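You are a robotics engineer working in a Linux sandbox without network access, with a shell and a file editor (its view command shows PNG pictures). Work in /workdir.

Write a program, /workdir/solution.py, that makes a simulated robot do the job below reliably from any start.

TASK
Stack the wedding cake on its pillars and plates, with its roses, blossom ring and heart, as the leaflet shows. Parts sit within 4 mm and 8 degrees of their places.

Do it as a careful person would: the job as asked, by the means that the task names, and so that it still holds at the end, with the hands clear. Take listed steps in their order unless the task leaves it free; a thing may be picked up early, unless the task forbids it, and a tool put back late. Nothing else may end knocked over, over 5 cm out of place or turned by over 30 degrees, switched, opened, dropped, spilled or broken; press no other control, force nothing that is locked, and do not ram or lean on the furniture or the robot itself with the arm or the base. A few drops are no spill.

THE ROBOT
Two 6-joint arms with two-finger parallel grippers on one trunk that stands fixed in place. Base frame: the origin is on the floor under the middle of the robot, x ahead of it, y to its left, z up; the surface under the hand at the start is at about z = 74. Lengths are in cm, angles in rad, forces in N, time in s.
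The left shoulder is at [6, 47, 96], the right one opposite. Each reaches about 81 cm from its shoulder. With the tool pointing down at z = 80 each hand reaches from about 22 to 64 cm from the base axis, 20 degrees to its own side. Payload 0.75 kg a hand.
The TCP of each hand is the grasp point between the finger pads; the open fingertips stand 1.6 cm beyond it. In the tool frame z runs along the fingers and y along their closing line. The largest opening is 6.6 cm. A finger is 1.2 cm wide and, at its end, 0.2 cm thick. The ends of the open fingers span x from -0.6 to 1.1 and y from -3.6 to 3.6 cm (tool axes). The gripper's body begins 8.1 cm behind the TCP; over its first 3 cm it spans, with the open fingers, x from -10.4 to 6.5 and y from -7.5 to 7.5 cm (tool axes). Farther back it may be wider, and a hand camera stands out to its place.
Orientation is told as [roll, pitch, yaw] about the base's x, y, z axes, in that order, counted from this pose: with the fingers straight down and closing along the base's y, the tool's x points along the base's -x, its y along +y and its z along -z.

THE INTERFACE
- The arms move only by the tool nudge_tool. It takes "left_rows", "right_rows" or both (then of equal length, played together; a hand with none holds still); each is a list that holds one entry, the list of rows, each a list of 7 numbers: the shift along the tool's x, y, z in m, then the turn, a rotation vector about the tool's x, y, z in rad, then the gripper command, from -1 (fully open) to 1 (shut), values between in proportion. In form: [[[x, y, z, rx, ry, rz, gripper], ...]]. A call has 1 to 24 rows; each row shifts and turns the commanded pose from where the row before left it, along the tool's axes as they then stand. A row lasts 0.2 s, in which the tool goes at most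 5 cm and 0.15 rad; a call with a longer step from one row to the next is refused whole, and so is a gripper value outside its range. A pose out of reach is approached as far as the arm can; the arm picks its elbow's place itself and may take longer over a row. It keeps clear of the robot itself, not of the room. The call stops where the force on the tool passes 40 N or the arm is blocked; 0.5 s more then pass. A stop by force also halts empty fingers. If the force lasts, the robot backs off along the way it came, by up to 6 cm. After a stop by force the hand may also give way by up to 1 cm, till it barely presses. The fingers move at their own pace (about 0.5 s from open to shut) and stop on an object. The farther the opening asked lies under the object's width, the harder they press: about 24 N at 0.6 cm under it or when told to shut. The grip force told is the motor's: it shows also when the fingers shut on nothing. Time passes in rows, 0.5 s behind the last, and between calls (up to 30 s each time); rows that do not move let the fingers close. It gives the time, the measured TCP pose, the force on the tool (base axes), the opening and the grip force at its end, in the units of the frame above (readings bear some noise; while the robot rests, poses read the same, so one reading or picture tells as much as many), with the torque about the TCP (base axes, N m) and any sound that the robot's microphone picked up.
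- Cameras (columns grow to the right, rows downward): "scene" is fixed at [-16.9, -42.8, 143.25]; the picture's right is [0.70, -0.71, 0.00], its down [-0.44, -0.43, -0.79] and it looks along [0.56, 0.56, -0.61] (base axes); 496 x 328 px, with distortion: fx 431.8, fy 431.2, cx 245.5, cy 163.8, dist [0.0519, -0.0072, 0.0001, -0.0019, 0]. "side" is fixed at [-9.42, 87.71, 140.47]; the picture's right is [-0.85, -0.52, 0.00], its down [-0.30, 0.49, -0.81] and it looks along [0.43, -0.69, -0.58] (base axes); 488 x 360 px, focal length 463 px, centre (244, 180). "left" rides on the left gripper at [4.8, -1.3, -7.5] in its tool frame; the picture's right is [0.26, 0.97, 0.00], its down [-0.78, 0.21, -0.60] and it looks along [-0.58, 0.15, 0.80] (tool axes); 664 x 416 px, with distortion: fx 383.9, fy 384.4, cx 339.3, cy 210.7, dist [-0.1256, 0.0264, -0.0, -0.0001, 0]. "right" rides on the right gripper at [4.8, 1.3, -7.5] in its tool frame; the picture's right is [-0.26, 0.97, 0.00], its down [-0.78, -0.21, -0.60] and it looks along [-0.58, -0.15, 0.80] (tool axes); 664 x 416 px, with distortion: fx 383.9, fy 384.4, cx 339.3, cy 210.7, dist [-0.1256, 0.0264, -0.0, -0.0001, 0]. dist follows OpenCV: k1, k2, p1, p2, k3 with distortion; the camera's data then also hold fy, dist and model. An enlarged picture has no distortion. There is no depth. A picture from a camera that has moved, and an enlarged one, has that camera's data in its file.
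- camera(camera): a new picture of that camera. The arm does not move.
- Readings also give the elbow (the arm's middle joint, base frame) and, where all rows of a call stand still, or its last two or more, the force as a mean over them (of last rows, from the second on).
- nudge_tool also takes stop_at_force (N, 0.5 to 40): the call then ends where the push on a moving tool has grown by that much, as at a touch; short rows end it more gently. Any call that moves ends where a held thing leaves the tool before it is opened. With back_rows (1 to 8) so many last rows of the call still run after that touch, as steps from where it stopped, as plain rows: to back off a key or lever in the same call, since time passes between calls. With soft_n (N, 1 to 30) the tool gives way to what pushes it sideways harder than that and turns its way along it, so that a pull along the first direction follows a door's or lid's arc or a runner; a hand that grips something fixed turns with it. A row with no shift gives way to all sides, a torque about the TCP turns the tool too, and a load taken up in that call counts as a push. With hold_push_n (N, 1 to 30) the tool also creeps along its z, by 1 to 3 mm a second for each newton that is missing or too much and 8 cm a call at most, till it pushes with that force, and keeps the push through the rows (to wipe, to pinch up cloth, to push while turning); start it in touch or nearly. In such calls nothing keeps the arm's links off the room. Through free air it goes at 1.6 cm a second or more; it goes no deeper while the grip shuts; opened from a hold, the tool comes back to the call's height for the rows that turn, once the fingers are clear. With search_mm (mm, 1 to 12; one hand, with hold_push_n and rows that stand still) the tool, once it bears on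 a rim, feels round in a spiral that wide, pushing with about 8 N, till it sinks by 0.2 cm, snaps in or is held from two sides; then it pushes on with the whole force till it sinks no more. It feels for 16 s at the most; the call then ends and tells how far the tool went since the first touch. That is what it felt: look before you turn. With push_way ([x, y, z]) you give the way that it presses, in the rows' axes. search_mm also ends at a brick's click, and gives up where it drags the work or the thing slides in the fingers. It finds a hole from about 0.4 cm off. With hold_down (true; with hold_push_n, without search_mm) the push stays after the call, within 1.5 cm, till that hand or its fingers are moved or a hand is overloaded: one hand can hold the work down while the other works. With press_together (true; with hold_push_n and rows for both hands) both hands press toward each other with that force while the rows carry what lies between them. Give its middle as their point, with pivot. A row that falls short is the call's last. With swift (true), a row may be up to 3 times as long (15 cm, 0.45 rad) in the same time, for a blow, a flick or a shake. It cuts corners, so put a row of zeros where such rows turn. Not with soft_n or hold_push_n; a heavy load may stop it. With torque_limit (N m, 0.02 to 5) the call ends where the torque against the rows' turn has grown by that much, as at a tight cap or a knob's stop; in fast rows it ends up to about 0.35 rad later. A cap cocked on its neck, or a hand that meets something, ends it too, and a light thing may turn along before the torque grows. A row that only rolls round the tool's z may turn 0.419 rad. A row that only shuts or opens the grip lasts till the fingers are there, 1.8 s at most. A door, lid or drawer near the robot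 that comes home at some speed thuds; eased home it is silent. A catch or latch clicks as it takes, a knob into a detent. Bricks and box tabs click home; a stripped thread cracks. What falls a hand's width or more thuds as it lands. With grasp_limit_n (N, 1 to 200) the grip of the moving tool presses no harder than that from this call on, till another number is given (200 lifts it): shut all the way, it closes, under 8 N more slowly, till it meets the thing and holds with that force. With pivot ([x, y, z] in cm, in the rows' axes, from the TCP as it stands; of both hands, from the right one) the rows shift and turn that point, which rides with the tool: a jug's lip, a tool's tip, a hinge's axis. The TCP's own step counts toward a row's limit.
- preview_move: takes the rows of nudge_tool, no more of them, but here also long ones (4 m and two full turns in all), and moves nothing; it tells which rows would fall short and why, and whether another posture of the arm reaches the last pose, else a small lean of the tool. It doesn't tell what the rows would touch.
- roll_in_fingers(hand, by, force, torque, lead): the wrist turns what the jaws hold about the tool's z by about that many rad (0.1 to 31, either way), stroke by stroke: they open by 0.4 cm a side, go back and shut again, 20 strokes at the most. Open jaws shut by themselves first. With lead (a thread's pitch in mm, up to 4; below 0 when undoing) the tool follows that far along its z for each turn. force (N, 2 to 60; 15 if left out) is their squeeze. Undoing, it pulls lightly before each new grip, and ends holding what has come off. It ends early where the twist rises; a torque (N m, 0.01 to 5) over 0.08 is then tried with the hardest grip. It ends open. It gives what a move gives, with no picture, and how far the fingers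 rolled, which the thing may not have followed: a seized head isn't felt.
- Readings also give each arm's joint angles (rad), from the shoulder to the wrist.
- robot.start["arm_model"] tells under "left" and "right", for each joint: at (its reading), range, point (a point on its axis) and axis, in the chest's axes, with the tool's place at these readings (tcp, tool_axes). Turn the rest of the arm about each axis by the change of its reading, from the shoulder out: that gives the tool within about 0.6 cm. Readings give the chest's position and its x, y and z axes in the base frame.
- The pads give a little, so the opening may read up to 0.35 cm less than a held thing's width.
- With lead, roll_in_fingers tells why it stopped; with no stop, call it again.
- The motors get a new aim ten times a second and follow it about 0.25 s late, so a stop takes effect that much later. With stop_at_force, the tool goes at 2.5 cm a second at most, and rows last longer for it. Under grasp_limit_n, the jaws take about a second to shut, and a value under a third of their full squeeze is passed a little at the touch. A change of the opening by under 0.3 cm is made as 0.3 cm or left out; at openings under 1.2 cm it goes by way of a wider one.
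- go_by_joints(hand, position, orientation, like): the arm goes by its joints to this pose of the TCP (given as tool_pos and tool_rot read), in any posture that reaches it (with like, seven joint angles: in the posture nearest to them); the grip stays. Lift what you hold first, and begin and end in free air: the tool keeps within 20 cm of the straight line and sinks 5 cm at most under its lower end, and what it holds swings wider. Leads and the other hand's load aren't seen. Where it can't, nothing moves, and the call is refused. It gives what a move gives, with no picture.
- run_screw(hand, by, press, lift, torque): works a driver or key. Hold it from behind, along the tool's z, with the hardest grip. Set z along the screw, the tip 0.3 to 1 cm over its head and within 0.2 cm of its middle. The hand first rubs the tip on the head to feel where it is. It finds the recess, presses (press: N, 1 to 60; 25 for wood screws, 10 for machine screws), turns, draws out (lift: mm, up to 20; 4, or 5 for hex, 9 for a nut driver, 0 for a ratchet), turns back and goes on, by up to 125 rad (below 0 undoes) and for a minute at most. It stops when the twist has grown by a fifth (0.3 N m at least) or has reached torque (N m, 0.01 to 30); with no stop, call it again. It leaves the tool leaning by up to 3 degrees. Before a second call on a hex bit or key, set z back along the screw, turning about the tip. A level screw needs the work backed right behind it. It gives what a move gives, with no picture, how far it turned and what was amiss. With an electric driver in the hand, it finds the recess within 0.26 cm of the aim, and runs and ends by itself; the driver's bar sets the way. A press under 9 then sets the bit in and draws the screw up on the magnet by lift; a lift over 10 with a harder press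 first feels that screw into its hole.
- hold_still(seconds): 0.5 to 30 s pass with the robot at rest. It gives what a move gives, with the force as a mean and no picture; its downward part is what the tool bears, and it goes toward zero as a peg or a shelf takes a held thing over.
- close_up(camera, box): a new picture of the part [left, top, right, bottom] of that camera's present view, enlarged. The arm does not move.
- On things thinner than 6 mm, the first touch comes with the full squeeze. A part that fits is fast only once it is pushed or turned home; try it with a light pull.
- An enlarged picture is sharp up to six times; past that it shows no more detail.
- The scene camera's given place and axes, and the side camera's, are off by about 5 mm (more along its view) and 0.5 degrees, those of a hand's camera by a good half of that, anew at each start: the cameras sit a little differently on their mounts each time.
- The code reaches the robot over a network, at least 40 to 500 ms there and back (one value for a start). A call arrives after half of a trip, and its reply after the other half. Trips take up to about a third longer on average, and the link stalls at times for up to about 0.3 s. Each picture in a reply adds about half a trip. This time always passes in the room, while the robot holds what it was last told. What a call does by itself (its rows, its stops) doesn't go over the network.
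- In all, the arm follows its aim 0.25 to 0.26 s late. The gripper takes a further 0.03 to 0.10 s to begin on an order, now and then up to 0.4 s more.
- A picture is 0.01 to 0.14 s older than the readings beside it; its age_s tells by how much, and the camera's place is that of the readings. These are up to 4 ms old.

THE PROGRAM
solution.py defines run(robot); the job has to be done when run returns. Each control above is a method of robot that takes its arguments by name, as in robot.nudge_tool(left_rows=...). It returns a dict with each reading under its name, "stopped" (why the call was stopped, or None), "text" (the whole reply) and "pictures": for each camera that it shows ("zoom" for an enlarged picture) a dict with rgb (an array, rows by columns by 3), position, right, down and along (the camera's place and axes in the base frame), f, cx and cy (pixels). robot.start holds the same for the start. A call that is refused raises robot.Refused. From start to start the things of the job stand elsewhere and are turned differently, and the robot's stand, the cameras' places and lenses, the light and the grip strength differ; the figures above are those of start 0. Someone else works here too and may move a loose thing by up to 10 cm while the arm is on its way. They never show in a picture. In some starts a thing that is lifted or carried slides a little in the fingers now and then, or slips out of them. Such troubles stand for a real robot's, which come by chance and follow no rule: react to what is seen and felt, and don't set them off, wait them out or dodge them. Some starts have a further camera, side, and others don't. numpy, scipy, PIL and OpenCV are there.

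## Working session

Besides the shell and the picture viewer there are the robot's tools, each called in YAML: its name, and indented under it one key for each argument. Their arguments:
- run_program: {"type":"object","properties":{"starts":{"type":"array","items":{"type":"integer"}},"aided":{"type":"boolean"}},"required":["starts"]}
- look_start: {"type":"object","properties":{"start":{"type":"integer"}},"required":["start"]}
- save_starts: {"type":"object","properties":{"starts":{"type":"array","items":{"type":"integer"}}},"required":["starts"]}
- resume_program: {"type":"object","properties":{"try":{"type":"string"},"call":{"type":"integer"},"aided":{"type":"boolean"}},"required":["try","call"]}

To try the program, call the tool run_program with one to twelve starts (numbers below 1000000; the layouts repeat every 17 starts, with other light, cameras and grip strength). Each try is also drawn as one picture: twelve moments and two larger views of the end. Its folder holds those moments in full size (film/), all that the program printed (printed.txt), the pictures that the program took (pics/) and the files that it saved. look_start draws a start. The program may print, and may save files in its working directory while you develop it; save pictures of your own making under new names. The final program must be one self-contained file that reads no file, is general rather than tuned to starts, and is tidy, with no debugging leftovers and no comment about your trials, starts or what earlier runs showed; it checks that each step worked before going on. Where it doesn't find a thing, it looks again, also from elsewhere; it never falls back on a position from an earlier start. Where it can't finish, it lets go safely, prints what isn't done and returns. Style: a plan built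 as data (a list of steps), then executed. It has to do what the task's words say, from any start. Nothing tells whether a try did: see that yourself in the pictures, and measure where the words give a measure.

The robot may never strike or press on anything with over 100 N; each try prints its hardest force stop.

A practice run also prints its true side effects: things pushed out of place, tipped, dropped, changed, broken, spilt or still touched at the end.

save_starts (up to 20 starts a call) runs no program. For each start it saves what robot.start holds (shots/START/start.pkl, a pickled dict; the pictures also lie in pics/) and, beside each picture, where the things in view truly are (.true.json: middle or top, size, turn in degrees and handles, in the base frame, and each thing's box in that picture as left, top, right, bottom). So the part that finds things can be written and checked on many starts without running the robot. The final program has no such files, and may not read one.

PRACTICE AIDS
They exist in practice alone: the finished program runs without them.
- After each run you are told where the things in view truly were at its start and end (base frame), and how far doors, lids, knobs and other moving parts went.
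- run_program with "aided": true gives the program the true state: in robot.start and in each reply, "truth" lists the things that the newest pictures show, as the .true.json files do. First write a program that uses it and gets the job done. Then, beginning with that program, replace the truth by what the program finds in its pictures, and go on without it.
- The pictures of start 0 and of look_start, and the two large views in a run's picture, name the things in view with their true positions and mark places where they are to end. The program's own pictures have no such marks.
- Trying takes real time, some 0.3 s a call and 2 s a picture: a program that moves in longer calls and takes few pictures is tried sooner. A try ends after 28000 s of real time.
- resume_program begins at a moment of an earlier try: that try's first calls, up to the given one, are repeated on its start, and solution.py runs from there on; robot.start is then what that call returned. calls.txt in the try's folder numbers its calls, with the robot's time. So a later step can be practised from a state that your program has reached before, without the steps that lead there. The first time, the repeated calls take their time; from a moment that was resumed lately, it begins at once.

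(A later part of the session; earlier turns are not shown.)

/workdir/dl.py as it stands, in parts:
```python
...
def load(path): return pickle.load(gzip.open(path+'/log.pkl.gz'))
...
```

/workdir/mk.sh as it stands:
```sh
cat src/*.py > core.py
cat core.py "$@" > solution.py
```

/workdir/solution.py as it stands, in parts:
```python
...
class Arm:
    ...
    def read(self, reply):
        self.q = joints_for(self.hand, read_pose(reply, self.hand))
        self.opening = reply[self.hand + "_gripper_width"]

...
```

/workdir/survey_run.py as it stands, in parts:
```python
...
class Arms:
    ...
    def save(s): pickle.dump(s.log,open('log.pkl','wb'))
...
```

```bash
cd /workdir; sh mk.sh; cat src/c_shapes.py; python -m pyflakes solution.py 2>&1 | head; grep -n "print(\|open(\|truth\|pickle\|debug\|TODO\|trial" solution.py; awk 'length>124' solution.py | wc -l; wc -l solution.py; python - <<'EOF'
import ast,re
s=open('/workdir/solution.py').read();t=ast.parse(s)
names=[]
for n in ast.walk(t):
    if isinstance(n,(ast.FunctionDef,ast.ClassDef)): names.append(n.name)
for n in t.body:
    if isinstance(n,ast.Assign):
        for x in ast.walk(n.targets[0]):
            if isinstance(x,ast.Name): names.append(x.id)
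    if isinstance(n,(ast.Import,ast.ImportFrom)): names+=[a.asname or a.name for a in n.names]
print('unused',[n for n in set(names) if len(re.findall(r'\b'+n+r'\b',s))<2])
EOF
```

```text
# ---------------------------------------------------------------- the parts, the room and the grippers

STEM = 1.14
PLATE_FEET, PLATE_FACE = 0.77, 1.06
HEIGHT = {"long": 6.2, "short": 4.6, "large": 3.4, "small": 3.4, "pink": 3.1, "red": 3.6, "ring": 1.3, "heart": 5.05,
          "bottom": 8.3, "middle": 6.4, "top": 5.8}
ICING = {"bottom": 6.51, "middle": 4.58, "top": 3.9}
CUPS, CUP_RIM = circle(7.23, 4), 7.7
PEGS = {"bottom": circle(5.25, 4, np.pi / 4), "middle": circle(3.85, 4, np.pi / 4)}
TRAY_HALF, TRAY_CUP_RIM = np.array([12.5, 13.0]), 0.8 + 1.2
TRAY_CUPS = {"left": np.array([[-8.3, -10.1], [-2.7, -10.1], [-2.7, -4.9]]),
             "right": np.array([[-8.3, 10.1], [-2.7, 10.1], [-2.7, 4.9], [-8.3, 4.9]])}
TRAY_PEGS = {hand: np.array([[x, -SIDE[hand] * y] for x in (2.5, 7.5) for y in (4.9, 10.1)]) for hand in HANDS}
LEAFLET_HALF = 22.2


def square(half):
    return oblong(-half, half, -half, half)


def peg(at, z, paint):
    return lathe([(0.42, z), (0.42, z + 0.65), (0.31, z + 0.94)], paint, at, 16, creases=[0])


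def tier(kind, radius, base, ribbon, extras=(), marks=()):
    top, count = ICING[kind], int(24 + 2 * radius)
    icing = [(radius, ribbon), (radius, top - 0.5), (radius - 0.04, top - 0.3), (radius - 0.15, top - 0.15),
             (radius - 0.3, top - 0.04), (radius - 0.5, top)]
    return Shape([lathe([(0.79, top), (0.79, HEIGHT[kind])], "green"),
                  lathe(icing, "white", count=count, weight=0.15, creases=[], step=0.6),
                  lathe([(radius + 0.25, base), (radius + 0.25, ribbon)], "pink", count=count, weight=0.3, step=0.6),
                  *(peg(at, top, "gold") for at in PEGS.get(kind, ())), *extras],
                 [mark(circle(0.38, 16), HEIGHT[kind], 1, "green"), *marks])


def pillar(length):
    return Shape([lathe([(0.99, 0), (0.99, 0.27)], "white", creases=[0]),
                  lathe([(0.99, length - 0.27), (0.99, length)], "white", creases=[1]),
                  lathe([(0.87, 0.27), (0.87, length - 0.27)], "white", creases=[], weight=0.5)],
                 [mark(circle(0.58, 16), 0, -1, "white"), mark(circle(0.58, 16), length, 1, "white")])


def plate(radius, feet):
    post = [ring_at(square(half), z) for half, z in ((0.71, PLATE_FACE), (0.71, 2.97), (0.51, 3.4))]
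    return Shape([lathe([(radius, PLATE_FEET), (radius, PLATE_FACE)], "white", count=48, weight=0.3, step=0.5),
                  Solid(post, "white"),
                  *(lathe([(0.19, 0), (0.42, 0.29), (0.42, PLATE_FEET)], "white", at, 16, creases=[]) for at in feet)])


def stem(paint):
    return lathe([(0.1, 0), (0.2, 0.32), (0.2, STEM)], paint, count=12, creases=[], weight=2, step=0.1)


def rose(paint, bloom):
    return Shape([stem("green"), lathe([(0.66, STEM), (0.66, STEM + 0.3)], "green", creases=[0]),
                  lathe(bloom, paint, creases=[], weight=0.2)])


def heart(paint):
    angles = np.linspace(-0.51, 2.55, 12)
    x, z = np.vstack([[0, 1.72], np.c_[0.89 + 1.07 * np.cos(angles), 4.01 + 1.07 * np.sin(angles)]]).T
    lobes = []
    for side in (1, -1):
        lobe = Solid([np.c_[side * x, np.full(len(x), side * y), z] for y in (0.29, -0.29)], paint, weight=0.6)
        lobe.edges = lobe.edges[side * lobe.edges[:, 0] > 0.1]
        lobes.append(lobe)
    return Shape([stem("gold"), lathe([(0.67, STEM), (0.67, STEM + 0.23)], "gold", creases=[]), *lobes])


def tray(hand):
    x, y = TRAY_HALF
    return Shape([block(-x, x, -y, y, 0, 0.8, "purple", step=0.7, creases=[1], weight=0.5),
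                  *(lathe([(0.67, 0.8), (0.67, TRAY_CUP_RIM)], "purple", at, 12, weight=0) for at in TRAY_CUPS[hand]),
                  *(lathe([(0.42, 0.8), (0.42, 1.74)], "purple", at, 8, weight=0) for at in TRAY_PEGS[hand])])


def finger(side):
    """One finger in the tool frame, with the jaws shut."""
    def mirrored(*rings):
        return (np.array(rings) * [1, side, 1])[:, ::side]

    root = ring_at(np.array([[-2.18, 0.55], [1.53, 0.55], [1.89, 2.6], [-2.28, 2.6]]), -3.9)
    blade = Solid(mirrored(root, ring_at(oblong(-0.19, 0.81, 0.01, 0.14), 1.6)), "dark", step=0.15)
    blade.edges[:, 12] = 0
    blade.edges = blade.edges[blade.edges[:, 2] > -2.2]
    x, z = (circle(1.2, 12) + [1.45, -5.15]).T
    knuckle = mirrored(*(np.c_[x, np.full(12, y), z] for y in (2.65, 0.74)))
    heel = mirrored(ring_at(oblong(-3.0, 1.6, 0.8, 2.8), -8.1), ring_at(oblong(-2.3, 1.6, 0.55, 2.7), -3.9))
    return Shape([blade, Solid(knuckle, "dark", weight=0), Solid(heel, "dark", weight=0)])


def blocks(*sizes):
    """A shape that only takes up room and hides things."""
    return Shape([block(*size, "dark", weight=0, step=100) for size in sizes])


TIER_HOLE = mark(square(0.74), 0, -1, "white", 3)
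SHAPES = {
    "bottom": tier("bottom", 8.8, 1.0, 2.02,
                   [lathe([(11.2, 0), (11.2, 1.0)], "gold", count=48, weight=0.3, step=0.8),
                    *(lathe([(0.67, ICING["bottom"]), (0.67, CUP_RIM)], "green", at) for at in CUPS)],
                   [mark(circle(0.39, 16) + at, CUP_RIM, 1, "green") for at in CUPS]),
    "middle": tier("middle", 5.97, 0, 1.09, marks=[TIER_HOLE]),
    "top": tier("top", 3.9, 0, 1.0, marks=[TIER_HOLE]),
    "long": pillar(HEIGHT["long"]),
    "short": pillar(HEIGHT["short"]),
    "large": plate(7.18, PEGS["bottom"]),
    "small": plate(5.15, PEGS["middle"]),
    "pink": rose("pink", [(0.68, 1.34), (1.09, 1.9), (1.33, 2.69), (0.7, 3.0)]),
    "red": rose("red", [(0.79, 1.34), (1.35, 2.07), (1.58, 2.98), (0.85, 3.5)]),
    "ring": Hoop([lathe([(1.88, 0), (1.88, 0.85)], "green", count=24, creases=[0], weight=0.5),
                  lathe([(1.95, 0.85), (1.95, 1.1), (1.1, HEIGHT["ring"] - 0.01)], "pink", weight=0)],
                 [mark(circle(1.05, 20), 0, -1, "dark"), mark(circle(0.86, 20), HEIGHT["ring"], 1, "dark", 2)], 0.76),
    "heart": heart("polished"),
    "left tray": tray("left"),
    "right tray": tray("right"),
    "leaflet": Shape([Solid([ring_at(oblong(x, x + 0.3, -LEAFLET_HALF, LEAFLET_HALF), z)
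                             for x, z in ((0, 0.1), (15.25, 26.5))], "white", step=1.0),
                      Solid([ring_at(oblong(x, 15.4, -LEAFLET_HALF - 1.5, LEAFLET_HALF + 1.5), z)
                             for x, z in ((0.4, 0.2), (15.3, 26))], "white", weight=0, step=100)]),
    "finger+": finger(1),
    "finger-": finger(-1),
    "hand": blocks((-2.2, 2.2, -7.5, 7.5, -10.5, -7.5), (-3.4, 3.4, -3, 3, -22, -8.5),
                   (-10.4, -3.4, -2.3, 2.3, -13, -9.3), (2.2, 6.5, -2.3, 2.3, -9.5, -7.3)),
    "link": blocks((-3.2, 3.2, -3.2, 3.2, -3, 33)),
    "stand": Shape([block(-25, 18.1, -62, 62, 70, 83, "dark", weight=0, step=100),
                    *(lathe([(11, 83), (11, 90), (7, 100)], "dark", at[:2], 12, weight=0) for at in SHOULDER.values())]),
}
python3.13: No module named pyflakes
2410:        print(f"Stopped, as {trouble}. Not done:", ", ".join(step.name for step in PLAN if job.free_spots(step)))
4
2411 solution.py
unused []
```

run_program:
  starts: [1029,1030,1031,1032,1033,1034,1035,1036,1037,1038,1039,1040]

```text
start 1029: the program ran to its end; ended at 1546 s after 742 calls; force stops 0; side effects: none; picture: runs/029_start1029/film.png
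truly, at the start (base frame, cm): bottom cake tier middle [38.0, 15.0, 78.1], turned -90.0 degrees; pink sugar rose middle [35.6, 31.3, 76.4], turned -90.0 degrees; pink sugar rose middle [35.4, -1.3, 76.4], turned -89.0 degrees; pink sugar rose middle [35.6, 36.5, 76.4], turned -90.0 degrees; pink sugar rose middle [35.5, -6.5, 76.4], turned -89.0 degrees; red sugar rose middle [30.0, 31.3, 76.6], turned -90.0 degrees; long pillar middle [51.5, 31.0, 77.1], turned 55.0 degrees; long pillar middle [49.7, -0.3, 77.9], turned -173.0 degrees; long pillar middle [45.8, 36.5, 77.9], turned -90.0 degrees; long pillar middle [45.7, -6.4, 77.9], turned -89.0 degrees; large separator plate middle [33.2, -17.2, 76.5], turned -89.0 degrees; middle cake tier middle [47.8, 53.1, 78.0], turned 118.0 degrees; red sugar rose middle [29.8, -1.4, 76.6], turned -89.0 degrees; short pillar middle [41.8, 26.6, 75.6], turned 179.0 degrees; short pillar middle [40.6, -1.3, 77.1], turned -89.0 degrees; short pillar middle [40.8, 36.5, 77.1], turned -90.0 degrees
truly, at the end (base frame, cm): bottom cake tier middle [38.0, 15.0, 78.1], turned -90.0 degrees; pink sugar rose middle [45.2, 15.0, 82.1], turned -111.0 degrees; pink sugar rose middle [38.0, 22.1, 82.1], turned -45.0 degrees; pink sugar rose middle [30.8, 15.0, 82.1], turned -134.0 degrees; pink sugar rose middle [38.0, 7.8, 82.1], turned -42.0 degrees; red sugar rose middle [38.1, 15.1, 94.1], turned -105.0 degrees; long pillar middle [41.7, 18.7, 83.6], turned 55.0 degrees; long pillar middle [41.7, 11.3, 83.6], turned 155.0 degrees; long pillar middle [34.3, 18.7, 83.6], turned -134.0 degrees; long pillar middle [34.3, 11.3, 83.6], turned -50.0 degrees; large separator plate middle [38.0, 15.1, 87.7], turned -90.0 degrees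; middle cake tier middle [38.1, 15.1, 90.3], turned 90.0 degrees; red sugar rose middle [38.0, 15.0, 82.9], turned -118.0 degrees; short pillar middle [40.8, 17.9, 94.0], turned -3.0 degrees; short pillar middle [40.8, 12.5, 94.0], turned -108.0 degrees; short pillar middle [35.4, 17.8, 94.0], turned -131.0 degrees

start 1030: the program ran to its end; ended at 1488 s after 726 calls; force stops 0; side effects: none; picture: runs/029_start1030/film.png
truly, at the start (base frame, cm): bottom cake tier middle [40.6, 5.2, 78.1], turned -86.0 degrees; pink sugar rose middle [35.0, 22.4, 76.4], turned -90.0 degrees; pink sugar rose middle [35.6, -11.3, 76.4], turned -90.0 degrees; pink sugar rose middle [35.0, 27.6, 76.4], turned -90.0 degrees; pink sugar rose middle [33.3, -16.0, 75.8], turned 50.0 degrees; red sugar rose middle [40.2, 23.6, 76.6], turned -112.0 degrees; long pillar middle [45.2, 22.5, 77.9], turned -90.0 degrees; long pillar middle [45.8, -11.3, 77.9], turned -90.0 degrees; long pillar middle [45.2, 27.7, 77.9], turned -90.0 degrees; long pillar middle [45.8, -16.5, 77.9], turned -90.0 degrees; large separator plate middle [33.2, -27.1, 76.5], turned -90.0 degrees; middle cake tier middle [51.4, 43.9, 77.8], turned 138.0 degrees; red sugar rose middle [30.0, -11.3, 76.6], turned -90.0 degrees; short pillar middle [39.1, 34.1, 77.1], turned 111.0 degrees; short pillar middle [50.0, -10.8, 77.1], turned 54.0 degrees; short pillar middle [38.7, 40.3, 77.1], turned -150.0 degrees
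truly, at the end (base frame, cm): bottom cake tier middle [40.6, 5.2, 78.1], turned -86.0 degrees; pink sugar rose middle [47.7, 5.7, 82.1], turned -103.0 degrees; pink sugar rose middle [41.1, -2.0, 82.1], turned -60.0 degrees; pink sugar rose middle [40.0, 12.4, 82.1], turned -103.0 degrees; pink sugar rose middle [33.4, 4.6, 82.1], turned -56.0 degrees; red sugar rose middle [40.6, 5.3, 94.1], turned -127.0 degrees; long pillar middle [44.0, 9.2, 83.6], turned -89.0 degrees; long pillar middle [37.2, 1.3, 83.6], turned -40.0 degrees; long pillar middle [36.6, 8.6, 83.6], turned -90.0 degrees; long pillar middle [44.6, 1.8, 83.6], turned -31.0 degrees; large separator plate middle [40.7, 5.2, 87.7], turned 94.0 degrees; middle cake tier middle [40.7, 5.2, 90.3], turned 3.0 degrees; red sugar rose middle [40.5, 5.2, 82.9], turned -16.0 degrees; short pillar middle [37.8, 7.8, 94.0], turned 170.0 degrees; short pillar middle [43.3, 8.0, 94.0], turned -151.0 degrees; short pillar middle [43.5, 2.6, 94.0], turned -8.0 degrees

start 1031: the program ran to its end; ended at 1571 s after 746 calls; force stops 0; side effects: none; picture: runs/029_start1031/film.png
truly, at the start (base frame, cm): bottom cake tier middle [46.4, 5.6, 78.1], turned -92.0 degrees; pink sugar rose middle [46.2, 22.2, 76.4], turned -61.0 degrees; pink sugar rose middle [45.6, -11.3, 76.4], turned -90.0 degrees; pink sugar rose middle [44.9, 27.6, 76.4], turned -91.0 degrees; pink sugar rose middle [45.6, -16.5, 76.4], turned -90.0 degrees; red sugar rose middle [39.2, 22.5, 76.6], turned -91.0 degrees; long pillar middle [56.2, 23.0, 77.9], turned 165.0 degrees; long pillar middle [60.3, -10.1, 77.9], turned 106.0 degrees; long pillar middle [55.1, 27.3, 77.9], turned -91.0 degrees;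 long pillar middle [57.1, -13.6, 77.9], turned -104.0 degrees; large separator plate middle [43.2, -27.1, 76.5], turned -90.0 degrees; middle cake tier middle [59.6, 42.0, 78.0], turned 147.0 degrees; red sugar rose middle [40.0, -11.3, 76.6], turned -90.0 degrees; short pillar middle [51.0, 30.3, 77.1], turned -19.0 degrees; short pillar middle [50.8, -11.3, 77.1], turned -90.0 degrees; short pillar middle [61.7, 19.4, 76.3], turned 176.0 degrees
truly, at the end (base frame, cm): bottom cake tier middle [46.4, 5.6, 78.1], turned -92.0 degrees; pink sugar rose middle [53.6, 5.3, 82.1], turned -90.0 degrees; pink sugar rose middle [39.2, 5.8, 82.1], turned -60.0 degrees; pink sugar rose middle [46.7, 12.8, 82.1], turned -107.0 degrees; pink sugar rose middle [46.1, -1.6, 82.1], turned -74.0 degrees; red sugar rose middle [46.5, 5.4, 94.1], turned -120.0 degrees; long pillar middle [42.8, 9.4, 83.6], turned 139.0 degrees; long pillar middle [50.0, 1.7, 83.6], turned 122.0 degrees; long pillar middle [50.3, 9.1, 83.6], turned -106.0 degrees; long pillar middle [42.6, 2.0, 83.6], turned -74.0 degrees; large separator plate middle [46.5, 5.5, 87.7], turned -92.0 degrees; middle cake tier middle [46.6, 5.5, 90.3], turned 178.0 degrees; red sugar rose middle [46.4, 5.6, 82.9], turned -16.0 degrees; short pillar middle [49.4, 8.1, 94.0], turned -33.0 degrees; short pillar middle [43.8, 2.8, 94.0], turned -61.0 degrees; short pillar middle [44.0, 8.2, 94.0], turned 163.0 degrees

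start 1032: the program ran to its end; ended at 1898 s after 812 calls; force stops 1, the hardest at 40 N; side effects: none; picture: runs/029_start1032/film.png
truly, at the start (base frame, cm): bottom cake tier middle [33.0, 20.0, 78.1], turned -90.0 degrees; pink sugar rose middle [33.3, 36.2, 76.4], turned 155.0 degrees; pink sugar rose middle [30.6, 3.7, 76.4], turned -90.0 degrees; pink sugar rose middle [28.7, 41.3, 76.4], turned -87.0 degrees; pink sugar rose middle [30.6, -1.5, 76.4], turned -90.0 degrees; red sugar rose middle [23.4, 35.9, 76.6], turned -87.0 degrees; long pillar middle [39.2, 36.6, 77.9], turned -87.0 degrees; long pillar middle [42.6, 5.5, 77.9], turned 61.0 degrees; long pillar middle [38.9, 41.8, 77.9], turned -87.0 degrees; long pillar middle [40.8, -1.5, 77.9], turned -90.0 degrees; large separator plate middle [28.2, -12.1, 76.5], turned -90.0 degrees; middle cake tier middle [41.0, 61.0, 77.9], turned -70.0 degrees; red sugar rose middle [25.0, 3.7, 76.6], turned -90.0 degrees; short pillar middle [46.7, 34.2, 74.9], turned -122.0 degrees; short pillar middle [38.2, 4.5, 77.1], turned 129.0 degrees; short pillar middle [33.9, 41.6, 77.1], turned -87.0 degrees
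truly, at the end (base frame, cm): bottom cake tier middle [33.0, 20.0, 78.1], turned -90.0 degrees; pink sugar rose middle [25.8, 19.9, 82.1], turned 93.0 degrees; pink sugar rose middle [40.2, 20.0, 82.1], turned -45.0 degrees; pink sugar rose middle [33.0, 27.2, 82.1], turned -102.0 degrees; pink sugar rose middle [33.0, 12.8, 82.1], turned -60.0 degrees; red sugar rose middle [33.1, 19.9, 94.1], turned -92.0 degrees; long pillar middle [29.3, 23.7, 83.6], turned -86.0 degrees; long pillar middle [36.7, 23.7, 83.6], turned 47.0 degrees; long pillar middle [36.7, 16.3, 83.6], turned -86.0 degrees; long pillar middle [29.3, 16.3, 83.6], turned -104.0 degrees; large separator plate middle [33.0, 20.0, 87.7], turned -90.0 degrees; middle cake tier middle [33.1, 19.9, 90.3], turned -90.0 degrees; red sugar rose middle [33.0, 20.0, 82.9], turned -105.0 degrees; short pillar middle [30.3, 17.2, 94.0], turned -33.0 degrees; short pillar middle [35.7, 22.6, 94.0], turned 174.0 degrees; short pillar middle [35.7, 17.2, 94.0], turned -131.0 degrees

start 1033: the program ran to its end; ended at 1523 s after 726 calls; force stops 0; side effects: none; picture: runs/029_start1033/film.png
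truly, at the start (base frame, cm): bottom cake tier middle [38.0, 5.0, 78.1], turned -90.0 degrees; pink sugar rose middle [40.8, 22.5, 76.4], turned 138.0 degrees; pink sugar rose middle [35.6, -11.3, 76.4], turned -90.0 degrees; pink sugar rose middle [34.6, 26.5, 76.4], turned -91.0 degrees; pink sugar rose middle [35.6, -16.5, 76.4], turned -90.0 degrees; red sugar rose middle [28.9, 21.4, 76.6], turned -91.0 degrees; long pillar middle [43.4, 29.2, 77.9], turned -173.0 degrees; long pillar middle [53.6, -11.6, 74.9], turned -89.0 degrees; long pillar middle [44.9, 33.0, 77.9], turned 4.0 degrees; long pillar middle [45.0, -17.7, 77.9], turned 73.0 degrees; large separator plate middle [33.2, -27.1, 76.5], turned -90.0 degrees; middle cake tier middle [46.4, 43.7, 78.0], turned -57.0 degrees; red sugar rose middle [30.0, -11.3, 76.6], turned -90.0 degrees; short pillar middle [48.6, 19.5, 77.1], turned 72.0 degrees; short pillar middle [40.8, -11.3, 77.1], turned -90.0 degrees; short pillar middle [39.6, 29.3, 77.1], turned 91.0 degrees
truly, at the end (base frame, cm): bottom cake tier middle [38.0, 5.0, 78.1], turned -90.0 degrees; pink sugar rose middle [38.0, 12.2, 82.1], turned 123.0 degrees; pink sugar rose middle [30.8, 5.0, 82.1], turned -40.0 degrees; pink sugar rose middle [45.2, 5.0, 82.1], turned -120.0 degrees; pink sugar rose middle [38.0, -2.2, 82.1], turned -71.0 degrees; red sugar rose middle [37.9, 4.8, 94.1], turned -137.0 degrees; long pillar middle [41.7, 8.7, 83.6], turned 140.0 degrees; long pillar middle [41.7, 1.3, 83.6], turned -120.0 degrees; long pillar middle [34.3, 1.3, 83.6], turned 4.0 degrees; long pillar middle [34.3, 8.7, 83.6], turned 149.0 degrees; large separator plate middle [38.0, 4.9, 87.7], turned 0.0 degrees; middle cake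 tier middle [37.9, 4.9, 90.3], turned 0.0 degrees; red sugar rose middle [38.0, 5.0, 82.9], turned -16.0 degrees; short pillar middle [35.2, 7.5, 94.0], turned 85.0 degrees; short pillar middle [35.2, 2.1, 94.0], turned -75.0 degrees; short pillar middle [40.6, 7.5, 94.0], turned 91.0 degrees

start 1034: the program ran to its end; ended at 1710 s after 800 calls; force stops 0; side effects: none; picture: runs/029_start1034/film.png
truly, at the start (base frame, cm): bottom cake tier middle [44.1, 9.9, 78.1], turned -89.0 degrees; pink sugar rose middle [39.2, 27.1, 76.4], turned -92.0 degrees; pink sugar rose middle [41.8, -5.0, 76.4], turned 108.0 degrees; pink sugar rose middle [39.4, 32.3, 76.4], turned -92.0 degrees; pink sugar rose middle [40.6, -11.5, 76.4], turned -90.0 degrees; red sugar rose middle [33.6, 27.3, 76.6], turned -92.0 degrees; long pillar middle [49.4, 26.7, 77.9], turned -92.0 degrees; long pillar middle [52.7, -4.0, 77.9], turned 173.0 degrees; long pillar middle [48.5, 30.3, 77.9], turned -144.0 degrees; long pillar middle [49.8, -10.0, 77.9], turned 176.0 degrees; large separator plate middle [38.2, -22.1, 76.5], turned -90.0 degrees; middle cake tier middle [53.2, 45.7, 78.0], turned -82.0 degrees; red sugar rose middle [35.0, -6.3, 76.6], turned -90.0 degrees; short pillar middle [44.4, 26.9, 77.1], turned -92.0 degrees; short pillar middle [45.8, -6.3, 77.1], turned -90.0 degrees; short pillar middle [53.5, 24.4, 77.1], turned -172.0 degrees
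truly, at the end (base frame, cm): bottom cake tier middle [44.1, 9.9, 78.1], turned -89.0 degrees; pink sugar rose middle [51.4, 10.1, 82.1], turned -90.0 degrees; pink sugar rose middle [44.3, 2.7, 82.1], turned 123.0 degrees; pink sugar rose middle [44.0, 17.1, 82.1], turned -107.0 degrees; pink sugar rose middle [37.0, 9.7, 82.1], turned -42.0 degrees; red sugar rose middle [44.1, 9.9, 94.1], turned -106.0 degrees; long pillar middle [47.8, 13.7, 83.6], turned -107.0 degrees; long pillar middle [40.5, 6.2, 83.6], turned -170.0 degrees; long pillar middle [40.4, 13.6, 83.6], turned -178.0 degrees; long pillar middle [47.9, 6.3, 83.6], turned -153.0 degrees; large separator plate middle [44.1, 9.9, 87.7], turned -89.0 degrees; middle cake tier middle [44.1, 10.0, 90.3], turned -89.0 degrees; red sugar rose middle [44.1, 9.9, 82.9], turned -103.0 degrees; short pillar middle [46.7, 12.7, 94.0], turned -65.0 degrees; short pillar middle [46.8, 7.3, 94.0], turned -76.0 degrees; short pillar middle [41.3, 12.7, 94.0], turned 153.0 degrees

start 1035: the program ran to its end; ended at 1673 s after 749 calls; force stops 0; side effects: none; picture: runs/029_start1035/film.png
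truly, at the start (base frame, cm): bottom cake tier middle [34.8, 4.9, 78.1], turned -90.0 degrees; pink sugar rose middle [30.6, 21.3, 76.4], turned -90.0 degrees; pink sugar rose middle [30.5, -11.1, 76.4], turned -90.0 degrees; pink sugar rose middle [30.6, 26.5, 76.4], turned -90.0 degrees; pink sugar rose middle [30.5, -16.3, 76.4], turned -90.0 degrees; red sugar rose middle [36.0, 24.1, 76.6], turned 100.0 degrees; long pillar middle [38.9, 21.7, 77.9], turned -98.0 degrees; long pillar middle [41.3, -9.1, 77.9], turned -76.0 degrees; long pillar middle [40.8, 26.5, 77.9], turned -90.0 degrees; long pillar middle [42.0, -13.7, 77.9], turned -109.0 degrees; large separator plate middle [28.1, -26.9, 76.5], turned -90.0 degrees; middle cake tier middle [48.4, 40.1, 77.7], turned 109.0 degrees; red sugar rose middle [24.9, -11.1, 76.6], turned -90.0 degrees; short pillar middle [35.8, 21.3, 77.1], turned -90.0 degrees; short pillar middle [37.0, -10.3, 77.1], turned -78.0 degrees; short pillar middle [47.5, 19.9, 76.0], turned 120.0 degrees
truly, at the end (base frame, cm): bottom cake tier middle [34.8, 4.9, 78.1], turned -90.0 degrees; pink sugar rose middle [41.9, 4.9, 82.1], turned -103.0 degrees; pink sugar rose middle [34.8, -2.3, 82.1], turned -91.0 degrees; pink sugar rose middle [34.7, 12.0, 82.1], turned -107.0 degrees; pink sugar rose middle [27.5, 4.8, 82.1], turned -60.0 degrees; red sugar rose middle [34.9, 4.8, 94.1], turned 101.0 degrees; long pillar middle [38.5, 8.5, 83.6], turned -97.0 degrees; long pillar middle [31.1, 1.2, 83.6], turned -60.0 degrees; long pillar middle [38.5, 1.2, 83.6], turned -83.0 degrees; long pillar middle [31.0, 8.5, 83.6], turned -79.0 degrees; large separator plate middle [34.8, 4.8, 87.7], turned -180.0 degrees; middle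 cake tier middle [34.8, 4.8, 90.3], turned 0.0 degrees; red sugar rose middle [34.8, 4.8, 82.9], turned -107.0 degrees; short pillar middle [37.5, 2.0, 94.0], turned -22.0 degrees; short pillar middle [37.6, 7.4, 94.0], turned -112.0 degrees; short pillar middle [32.1, 7.4, 94.0], turned 136.0 degrees

start 1036: the program ran to its end; ended at 1619 s after 765 calls; force stops 0; side effects: none; picture: runs/029_start1036/film.png
truly, at the start (base frame, cm): bottom cake tier middle [38.7, 9.0, 78.1], turned -90.0 degrees; pink sugar rose middle [35.6, 26.3, 76.4], turned -90.0 degrees; pink sugar rose middle [35.8, -6.4, 76.4], turned -91.0 degrees; pink sugar rose middle [35.7, 34.1, 76.4], turned 104.0 degrees; pink sugar rose middle [34.0, -9.8, 75.8], turned -103.0 degrees; red sugar rose middle [30.0, 26.3, 76.6], turned -90.0 degrees; long pillar middle [45.8, 26.3, 77.9], turned -90.0 degrees; long pillar middle [46.0, -6.5, 77.9], turned -91.0 degrees; long pillar middle [45.8, 31.5, 77.9], turned -90.0 degrees; long pillar middle [46.0, -11.7, 77.9], turned -91.0 degrees; large separator plate middle [33.2, -22.1, 76.5], turned -91.0 degrees; middle cake tier middle [47.3, 47.5, 78.0], turned -57.0 degrees; red sugar rose middle [30.2, -6.3, 76.6], turned -91.0 degrees; short pillar middle [39.8, 28.4, 77.1], turned -95.0 degrees; short pillar middle [41.0, -6.4, 77.1], turned -91.0 degrees; short pillar middle [40.8, 31.5, 77.1], turned -90.0 degrees
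truly, at the end (base frame, cm): bottom cake tier middle [38.7, 9.0, 78.1], turned -90.0 degrees; pink sugar rose middle [45.9, 9.0, 82.1], turned -104.0 degrees; pink sugar rose middle [31.5, 9.0, 82.1], turned -61.0 degrees; pink sugar rose middle [38.7, 16.2, 82.1], turned 74.0 degrees; pink sugar rose middle [38.7, 1.8, 82.1], turned -154.0 degrees; red sugar rose middle [38.7, 9.0, 94.1], turned -86.0 degrees; long pillar middle [42.4, 12.7, 83.6], turned -104.0 degrees; long pillar middle [42.5, 5.3, 83.6], turned -59.0 degrees; long pillar middle [35.0, 12.7, 83.6], turned -91.0 degrees; long pillar middle [35.0, 5.3, 83.6], turned -61.0 degrees; large separator plate middle [38.7, 9.0, 87.7], turned -90.0 degrees; middle cake tier middle [38.7, 9.0, 90.3], turned -89.0 degrees; red sugar rose middle [38.6, 9.0, 82.9], turned -121.0 degrees; short pillar middle [41.4, 11.8, 94.0], turned -94.0 degrees; short pillar middle [41.5, 6.3, 94.0], turned -89.0 degrees; short pillar middle [36.0, 11.7, 94.0], turned -32.0 degrees

start 1037: the program ran to its end; ended at 1631 s after 754 calls; force stops 0; side effects: none; picture: runs/029_start1037/film.png
truly, at the start (base frame, cm): bottom cake tier middle [37.1, 14.5, 78.1], turned -87.0 degrees; pink sugar rose middle [35.8, 31.8, 76.4], turned -88.0 degrees; pink sugar rose middle [35.6, -1.3, 76.4], turned -90.0 degrees; pink sugar rose middle [35.6, 37.0, 76.4], turned -88.0 degrees; pink sugar rose middle [35.6, -6.5, 76.4], turned -90.0 degrees; red sugar rose middle [30.2, 31.5, 76.6], turned -88.0 degrees; long pillar middle [46.0, 32.1, 77.9], turned -88.0 degrees; long pillar middle [48.4, -0.2, 77.9], turned 175.0 degrees; long pillar middle [46.3, 40.7, 77.9], turned 49.0 degrees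; long pillar middle [47.2, -8.6, 77.9], turned 80.0 degrees; large separator plate middle [33.2, -17.1, 76.5], turned -90.0 degrees; middle cake tier middle [47.0, 53.5, 78.0], turned -52.0 degrees; red sugar rose middle [30.0, -1.3, 76.6], turned -90.0 degrees; short pillar middle [41.0, 32.0, 77.1], turned -88.0 degrees; short pillar middle [40.8, -1.3, 77.1], turned -90.0 degrees; short pillar middle [40.8, 37.2, 77.1], turned -88.0 degrees
truly, at the end (base frame, cm): bottom cake tier middle [37.1, 14.5, 78.1], turned -87.0 degrees; pink sugar rose middle [36.8, 21.6, 82.1], turned -103.0 degrees; pink sugar rose middle [30.0, 14.1, 82.1], turned -59.0 degrees; pink sugar rose middle [44.3, 14.9, 82.1], turned -124.0 degrees; pink sugar rose middle [37.5, 7.3, 82.1], turned -75.0 degrees; red sugar rose middle [37.0, 14.6, 94.1], turned -103.0 degrees; long pillar middle [41.0, 11.0, 83.6], turned -89.0 degrees; long pillar middle [40.6, 18.4, 83.6], turned 158.0 degrees; long pillar middle [33.3, 18.0, 83.6], turned 52.0 degrees; long pillar middle [33.6, 10.6, 83.6], turned 123.0 degrees; large separator plate middle [37.1, 14.5, 87.7], turned -87.0 degrees; middle cake tier middle [37.0, 14.6, 90.3], turned -88.0 degrees; red sugar rose middle [37.1, 14.5, 82.9], turned -120.0 degrees; short pillar middle [39.6, 17.4, 94.0], turned -103.0 degrees; short pillar middle [34.4, 11.8, 94.0], turned -74.0 degrees; short pillar middle [34.2, 17.2, 94.0], turned -17.0 degrees

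start 1038: the program ran to its end; ended at 1942 s after 809 calls; force stops 0; side effects: none; picture: runs/029_start1038/film.png
truly, at the start (base frame, cm): bottom cake tier middle [38.0, 15.0, 78.1], turned -90.0 degrees; pink sugar rose middle [34.1, 32.8, 76.4], turned -91.0 degrees; pink sugar rose middle [35.6, -1.3, 76.4], turned -90.0 degrees; pink sugar rose middle [34.1, 38.0, 76.4], turned -91.0 degrees; pink sugar rose middle [35.6, -6.5, 76.4], turned -90.0 degrees; red sugar rose middle [28.5, 32.9, 76.6], turned -91.0 degrees; long pillar middle [44.3, 32.7, 77.9], turned -91.0 degrees; long pillar middle [47.7, 0.7, 77.9], turned -125.0 degrees; long pillar middle [44.3, 37.9, 77.9], turned -91.0 degrees; long pillar middle [45.8, -6.5, 77.9], turned -90.0 degrees; large separator plate middle [33.2, -17.1, 76.5], turned -90.0 degrees; middle cake tier middle [44.7, 54.1, 78.0], turned -1.0 degrees; red sugar rose middle [30.0, -1.3, 76.6], turned -90.0 degrees; short pillar middle [39.3, 32.8, 77.1], turned -91.0 degrees; short pillar middle [53.4, 0.9, 74.9], turned -80.0 degrees; short pillar middle [39.3, 38.0, 77.1], turned -91.0 degrees
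truly, at the end (base frame, cm): bottom cake tier middle [38.0, 15.0, 78.1], turned -90.0 degrees; pink sugar rose middle [45.2, 15.0, 82.1], turned -122.0 degrees; pink sugar rose middle [38.0, 22.2, 82.1], turned -45.0 degrees; pink sugar rose middle [30.8, 15.0, 82.1], turned -128.0 degrees; pink sugar rose middle [38.0, 7.8, 82.1], turned -45.0 degrees; red sugar rose middle [38.0, 15.1, 94.1], turned -136.0 degrees; long pillar middle [34.3, 18.7, 83.6], turned -90.0 degrees; long pillar middle [41.7, 11.3, 83.6], turned -108.0 degrees; long pillar middle [41.7, 18.7, 83.6], turned -92.0 degrees; long pillar middle [34.3, 11.3, 83.6], turned -48.0 degrees; large separator plate middle [38.0, 15.0, 87.7], turned -90.0 degrees; middle cake tier middle [38.0, 15.1, 90.3], turned -89.0 degrees; red sugar rose middle [38.0, 15.0, 82.9], turned -149.0 degrees; short pillar middle [40.7, 12.4, 94.0], turned -46.0 degrees; short pillar middle [35.4, 12.4, 94.0], turned 175.0 degrees; short pillar middle [40.7, 17.9, 94.0], turned -102.0 degrees

start 1039: the program ran to its end; ended at 1617 s after 712 calls; force stops 0; side effects: none; picture: runs/029_start1039/film.png
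truly, at the start (base frame, cm): bottom cake tier middle [36.7, 5.1, 78.1], turned -91.0 degrees; pink sugar rose middle [52.0, 21.5, 75.0], turned 179.0 degrees; pink sugar rose middle [35.6, -11.3, 76.4], turned -90.0 degrees; pink sugar rose middle [35.8, 26.8, 76.4], turned -90.0 degrees; pink sugar rose middle [35.6, -16.5, 76.4], turned -90.0 degrees; red sugar rose middle [30.2, 21.5, 76.6], turned -90.0 degrees; long pillar middle [46.0, 21.6, 77.9], turned -90.0 degrees; long pillar middle [44.5, -10.6, 77.9], turned 173.0 degrees; long pillar middle [46.0, 26.8, 77.9], turned -90.0 degrees; long pillar middle [45.3, -14.5, 77.9], turned -97.0 degrees; large separator plate middle [33.2, -27.1, 76.5], turned -90.0 degrees; middle cake tier middle [46.2, 38.1, 78.0], turned 168.0 degrees; red sugar rose middle [30.0, -11.3, 76.6], turned -90.0 degrees; short pillar middle [41.0, 21.6, 77.1], turned -90.0 degrees; short pillar middle [40.8, -11.3, 77.1], turned -90.0 degrees; short pillar middle [41.0, 25.3, 77.1], turned -117.0 degrees
truly, at the end (base frame, cm): bottom cake tier middle [36.7, 5.1, 78.1], turned -91.0 degrees; pink sugar rose middle [36.8, 12.3, 82.1], turned -167.0 degrees; pink sugar rose middle [29.5, 5.2, 82.1], turned -45.0 degrees; pink sugar rose middle [43.9, 5.0, 82.1], turned -90.0 degrees; pink sugar rose middle [36.6, -2.1, 82.1], turned -77.0 degrees; red sugar rose middle [36.6, 4.9, 94.1], turned -107.0 degrees; long pillar middle [32.9, 1.5, 83.6], turned -91.0 degrees; long pillar middle [33.0, 8.8, 83.6], turned -151.0 degrees; long pillar middle [40.5, 8.7, 83.6], turned -91.0 degrees; long pillar middle [40.3, 1.3, 83.6], turned -111.0 degrees; large separator plate middle [36.6, 5.0, 87.7], turned -91.0 degrees;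 middle cake tier middle [36.6, 5.0, 90.3], turned 179.0 degrees; red sugar rose middle [36.7, 5.2, 82.9], turned -31.0 degrees; short pillar middle [39.4, 7.6, 94.0], turned -115.0 degrees; short pillar middle [33.9, 2.3, 94.0], turned -103.0 degrees; short pillar middle [34.0, 7.7, 94.0], turned -101.0 degrees

start 1040: the program ran to its end; ended at 1535 s after 740 calls; force stops 0; side effects: none; picture: runs/029_start1040/film.png
truly, at the start (base frame, cm): bottom cake tier middle [34.7, 10.6, 78.1], turned -89.0 degrees; pink sugar rose middle [30.6, 26.3, 76.4], turned -90.0 degrees; pink sugar rose middle [30.6, -6.3, 76.4], turned -90.0 degrees; pink sugar rose middle [30.6, 31.5, 76.4], turned -90.0 degrees; pink sugar rose middle [30.6, -11.5, 76.4], turned -90.0 degrees; red sugar rose middle [25.0, 26.3, 76.6], turned -90.0 degrees; long pillar middle [40.8, 26.3, 77.9], turned -90.0 degrees; long pillar middle [42.6, -4.1, 77.9], turned 5.0 degrees; long pillar middle [48.6, 26.8, 74.9], turned -90.0 degrees; long pillar middle [40.8, -11.5, 77.9], turned -90.0 degrees; large separator plate middle [28.2, -22.1, 76.5], turned -90.0 degrees; middle cake tier middle [45.4, 47.9, 78.0], turned -129.0 degrees; red sugar rose middle [25.0, -6.3, 76.6], turned -90.0 degrees; short pillar middle [35.8, 26.3, 77.1], turned -90.0 degrees; short pillar middle [37.7, -6.2, 77.1], turned -163.0 degrees; short pillar middle [33.9, 35.6, 77.1], turned -16.0 degrees
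truly, at the end (base frame, cm): bottom cake tier middle [34.7, 10.6, 78.1], turned -89.0 degrees; pink sugar rose middle [41.9, 10.7, 82.1], turned -101.0 degrees; pink sugar rose middle [34.6, 17.8, 82.1], turned -45.0 degrees; pink sugar rose middle [34.8, 3.4, 82.1], turned -134.0 degrees; pink sugar rose middle [27.5, 10.5, 82.1], turned -60.0 degrees; red sugar rose middle [34.8, 10.4, 94.1], turned -74.0 degrees; long pillar middle [38.3, 14.4, 83.6], turned -89.0 degrees; long pillar middle [31.1, 6.9, 83.6], turned 19.0 degrees; long pillar middle [31.0, 14.3, 83.6], turned 15.0 degrees; long pillar middle [38.4, 6.9, 83.6], turned -29.0 degrees; large separator plate middle [34.7, 10.5, 87.7], turned -179.0 degrees; middle cake tier middle [34.7, 10.5, 90.3], turned -178.0 degrees; red sugar rose middle [34.7, 10.6, 82.9], turned -120.0 degrees; short pillar middle [32.0, 13.1, 94.0], turned -75.0 degrees; short pillar middle [32.1, 7.7, 94.0], turned -134.0 degrees; short pillar middle [37.4, 13.3, 94.0], turned -16.0 degrees
```

```bash
cd /workdir; ls runs/029_start1032; head -c 600 runs/029_start1032/calls.txt; grep -n -i "stop" runs/029_start1032/calls.txt | head -5 | cut -c1-300; cat > t84.py <<'EOF'
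import sys,glob,os,cv2,numpy as np
from PIL import Image
ims=[]
for path in sorted(glob.glob('runs/%s_start*'%sys.argv[1])):
    F=sorted((f for f in os.listdir(path+'/pics') if f.endswith('_zoom.png')),key=lambda f:int(f.split('_')[0]))
    for f in F[-2:]:
        im=cv2.resize(np.array(Image.open(path+'/pics/'+f).convert('RGB')),(365,228),interpolation=cv2.INTER_AREA)
        ims.append(cv2.putText(im,path.split('start')[1],(4,18),0,0.6,(255,0,0),2))
while len(ims)%4: ims.append(ims[0]*0)
Image.fromarray(np.vstack([np.hstack(ims[k:k+4]) for k in range(0,len(ims),4)])).save('view/a.png')
EOF
python t84.py 029
```

```text
calls.txt
film
film.png
pics
printed.txt
solution.py
1 4.9 s nudge_tool
2 7.5 s nudge_tool
3 7.7 s close_up
4 10.2 s nudge_tool
5 10.4 s close_up
6 16.2 s nudge_tool
7 22.0 s nudge_tool
8 22.9 s nudge_tool
9 23.2 s close_up
10 28.9 s nudge_tool
11 30.4 s nudge_tool
12 30.7 s close_up
13 36.3 s nudge_tool
14 38.5 s nudge_tool
15 38.7 s close_up
16 44.4 s nudge_tool
17 47.6 s nudge_tool
18 47.8 s close_up
19 54.0 s nudge_tool
20 55.5 s nudge_tool
21 55.8 s close_up
22 61.5 s nudge_tool
23 65.3 s nudge_tool
24 65.6 s close_up
25 68.5 s nudge_tool
26 68.8 s close_up
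27 74.5 s nudge_tool
28 76.7 s nudge_tool
29 76.9 s close_up
30 80.0 s nudge_tool
31
```

View /workdir/view/a.png

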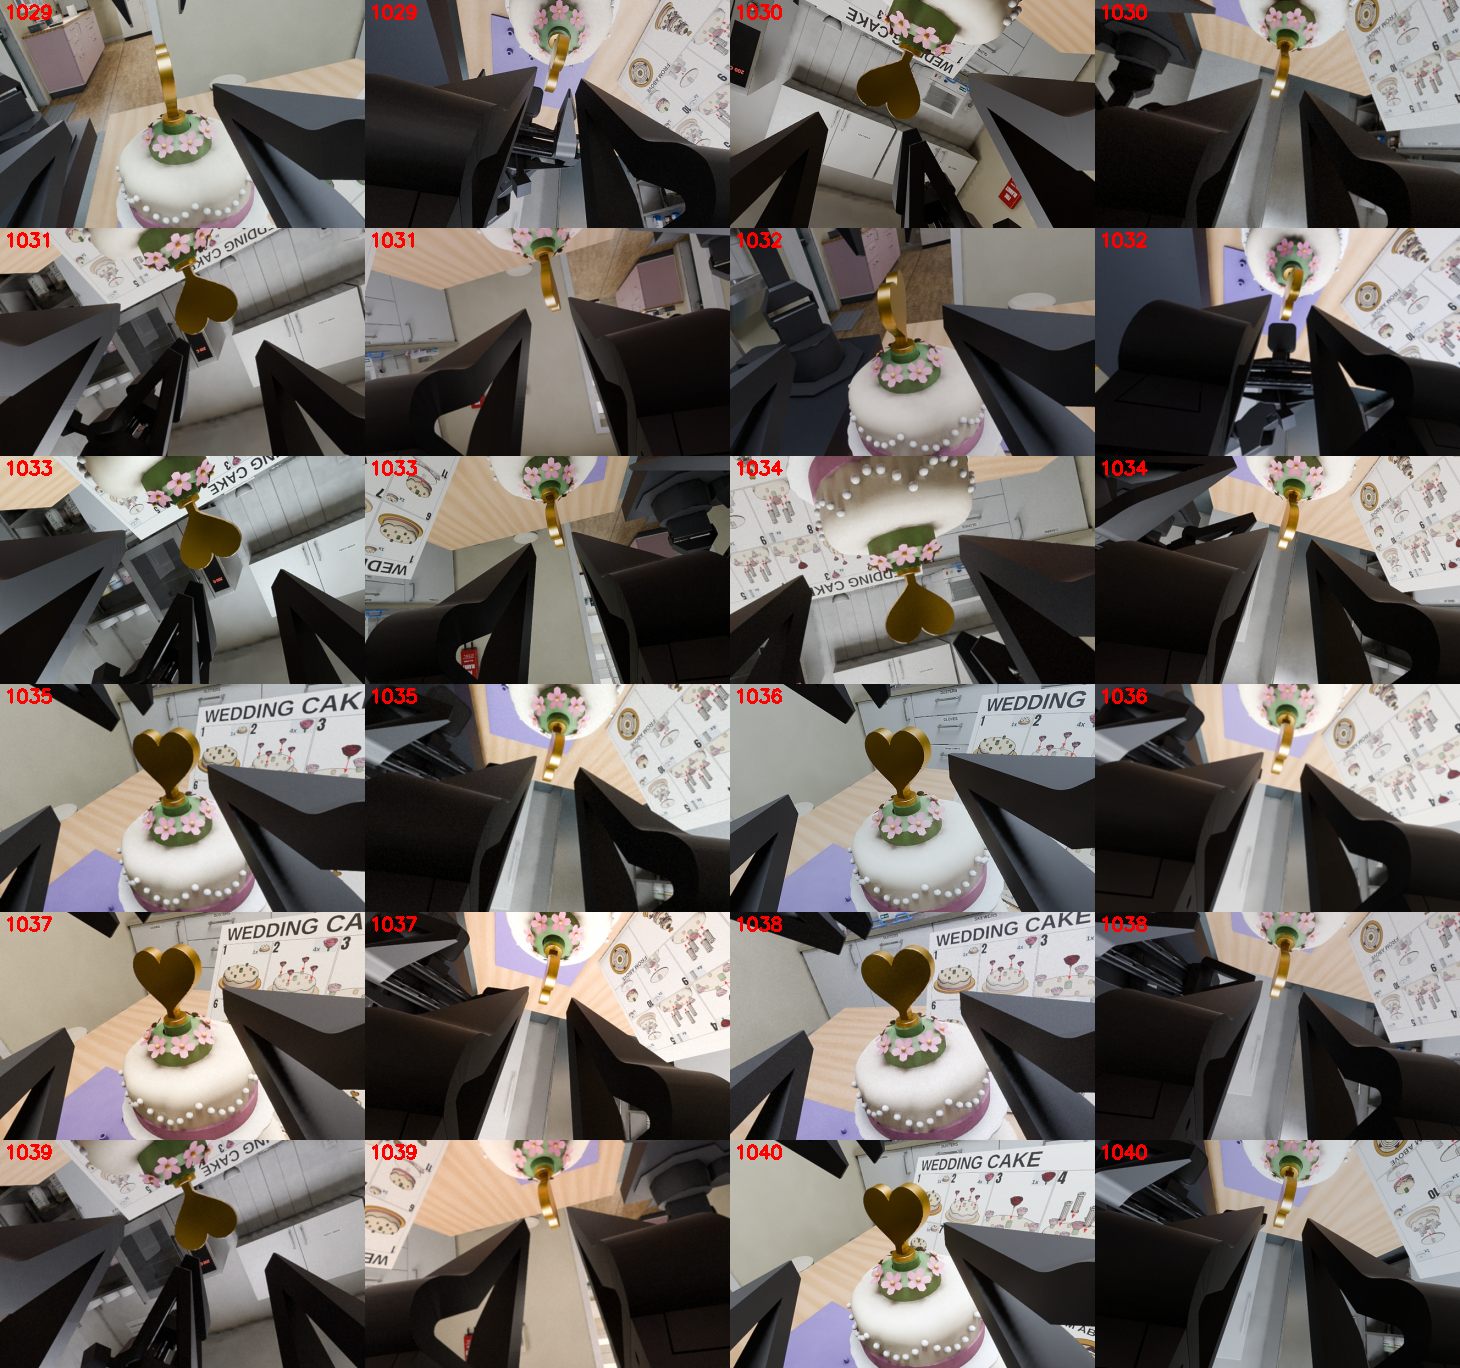

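```bash
cd /workdir; grep -n "hold_still" runs/029_*/calls.txt; cat > t85.py <<'EOF'
import sys,os,json,cv2,numpy as np
from PIL import Image
path=sys.argv[1];C=[l.split() for l in open(path+'/calls.txt')];cu=[int(c[0]) for c in C if c[3]=='close_up']
F=sorted((f for f in os.listdir(path+'/pics') if f.endswith('_zoom.png')),key=lambda f:int(f.split('_')[0]));ims=[]
for k,f in zip(cu,F):
    if int(sys.argv[2])<=k<int(sys.argv[3]):
        j=json.load(open(path+'/pics/'+f[:-4]+'.json'));print(k,np.round(j['position'],1),np.round(j['along'],2))
        ims.append(cv2.putText(cv2.resize(np.array(Image.open(path+'/pics/'+f).convert('RGB')),(365,228),interpolation=cv2.INTER_AREA),str(k),(4,18),0,0.6,(255,0,0),2))
ims=ims[:16]
while len(ims)%4: ims.append(ims[0]*0)
Image.fromarray(np.vstack([np.hstack(ims[k:k+4]) for k in range(0,len(ims),4)])).save('view/a.png')
EOF
k=$(grep "hold_still" runs/029_start1032/calls.txt | head -1 | cut -d' ' -f1); sed -n $((k-12)),$((k+10))p runs/029_start1032/calls.txt | tr '\n' ';'; python t85.py runs/029_start1032 $((k-16)) $((k+22))
```

```text
runs/029_start1032/calls.txt:685:685 1594.2 s hold_still
673 1561.5 s nudge_tool;674 1565.6 s nudge_tool;675 1565.9 s close_up;676 1566.3 s close_up;677 1574.0 s nudge_tool;678 1579.5 s nudge_tool;679 1582.5 s nudge_tool;680 1584.5 s nudge_tool;681 1586.8 s nudge_tool;682 1589.1 s nudge_tool;683 1591.3 s nudge_tool;684 1592.4 s nudge_tool;685 1594.2 s hold_still;686 1598.2 s nudge_tool;687 1599.5 s nudge_tool;688 1604.7 s nudge_tool;689 1610.3 s nudge_tool;690 1611.3 s nudge_tool;691 1611.5 s close_up;692 1617.2 s nudge_tool;693 1620.4 s nudge_tool;694 1620.8 s close_up;695 1625.8 s nudge_tool;672 [  9.5  13.9 104.5] [ 0.99 -0.12  0.05]
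675 [ 39.9  -3.4 105. ] [-0.41  0.89 -0.19]
676 [ 31.   19.4 114.8] [ 0.14 -0.11 -0.98]
691 [30.3 71.6 98.6] [ 0.02 -0.54 -0.84]
694 [42.3 33.7 97.9] [-0.05  0.63 -0.77]
696 [15.5 37.3 98.1] [ 0.59  0.17 -0.79]
699 [61.5 48.1 99.1] [-0.62  0.34 -0.71]
701 [59.3 66.  94.3] [-0.61 -0.37 -0.7 ]
703 [20.8 72.5 94.6] [ 0.21 -0.42 -0.89]
706 [19.4 47.  98.9] [ 0.59 -0.07 -0.8 ]
```

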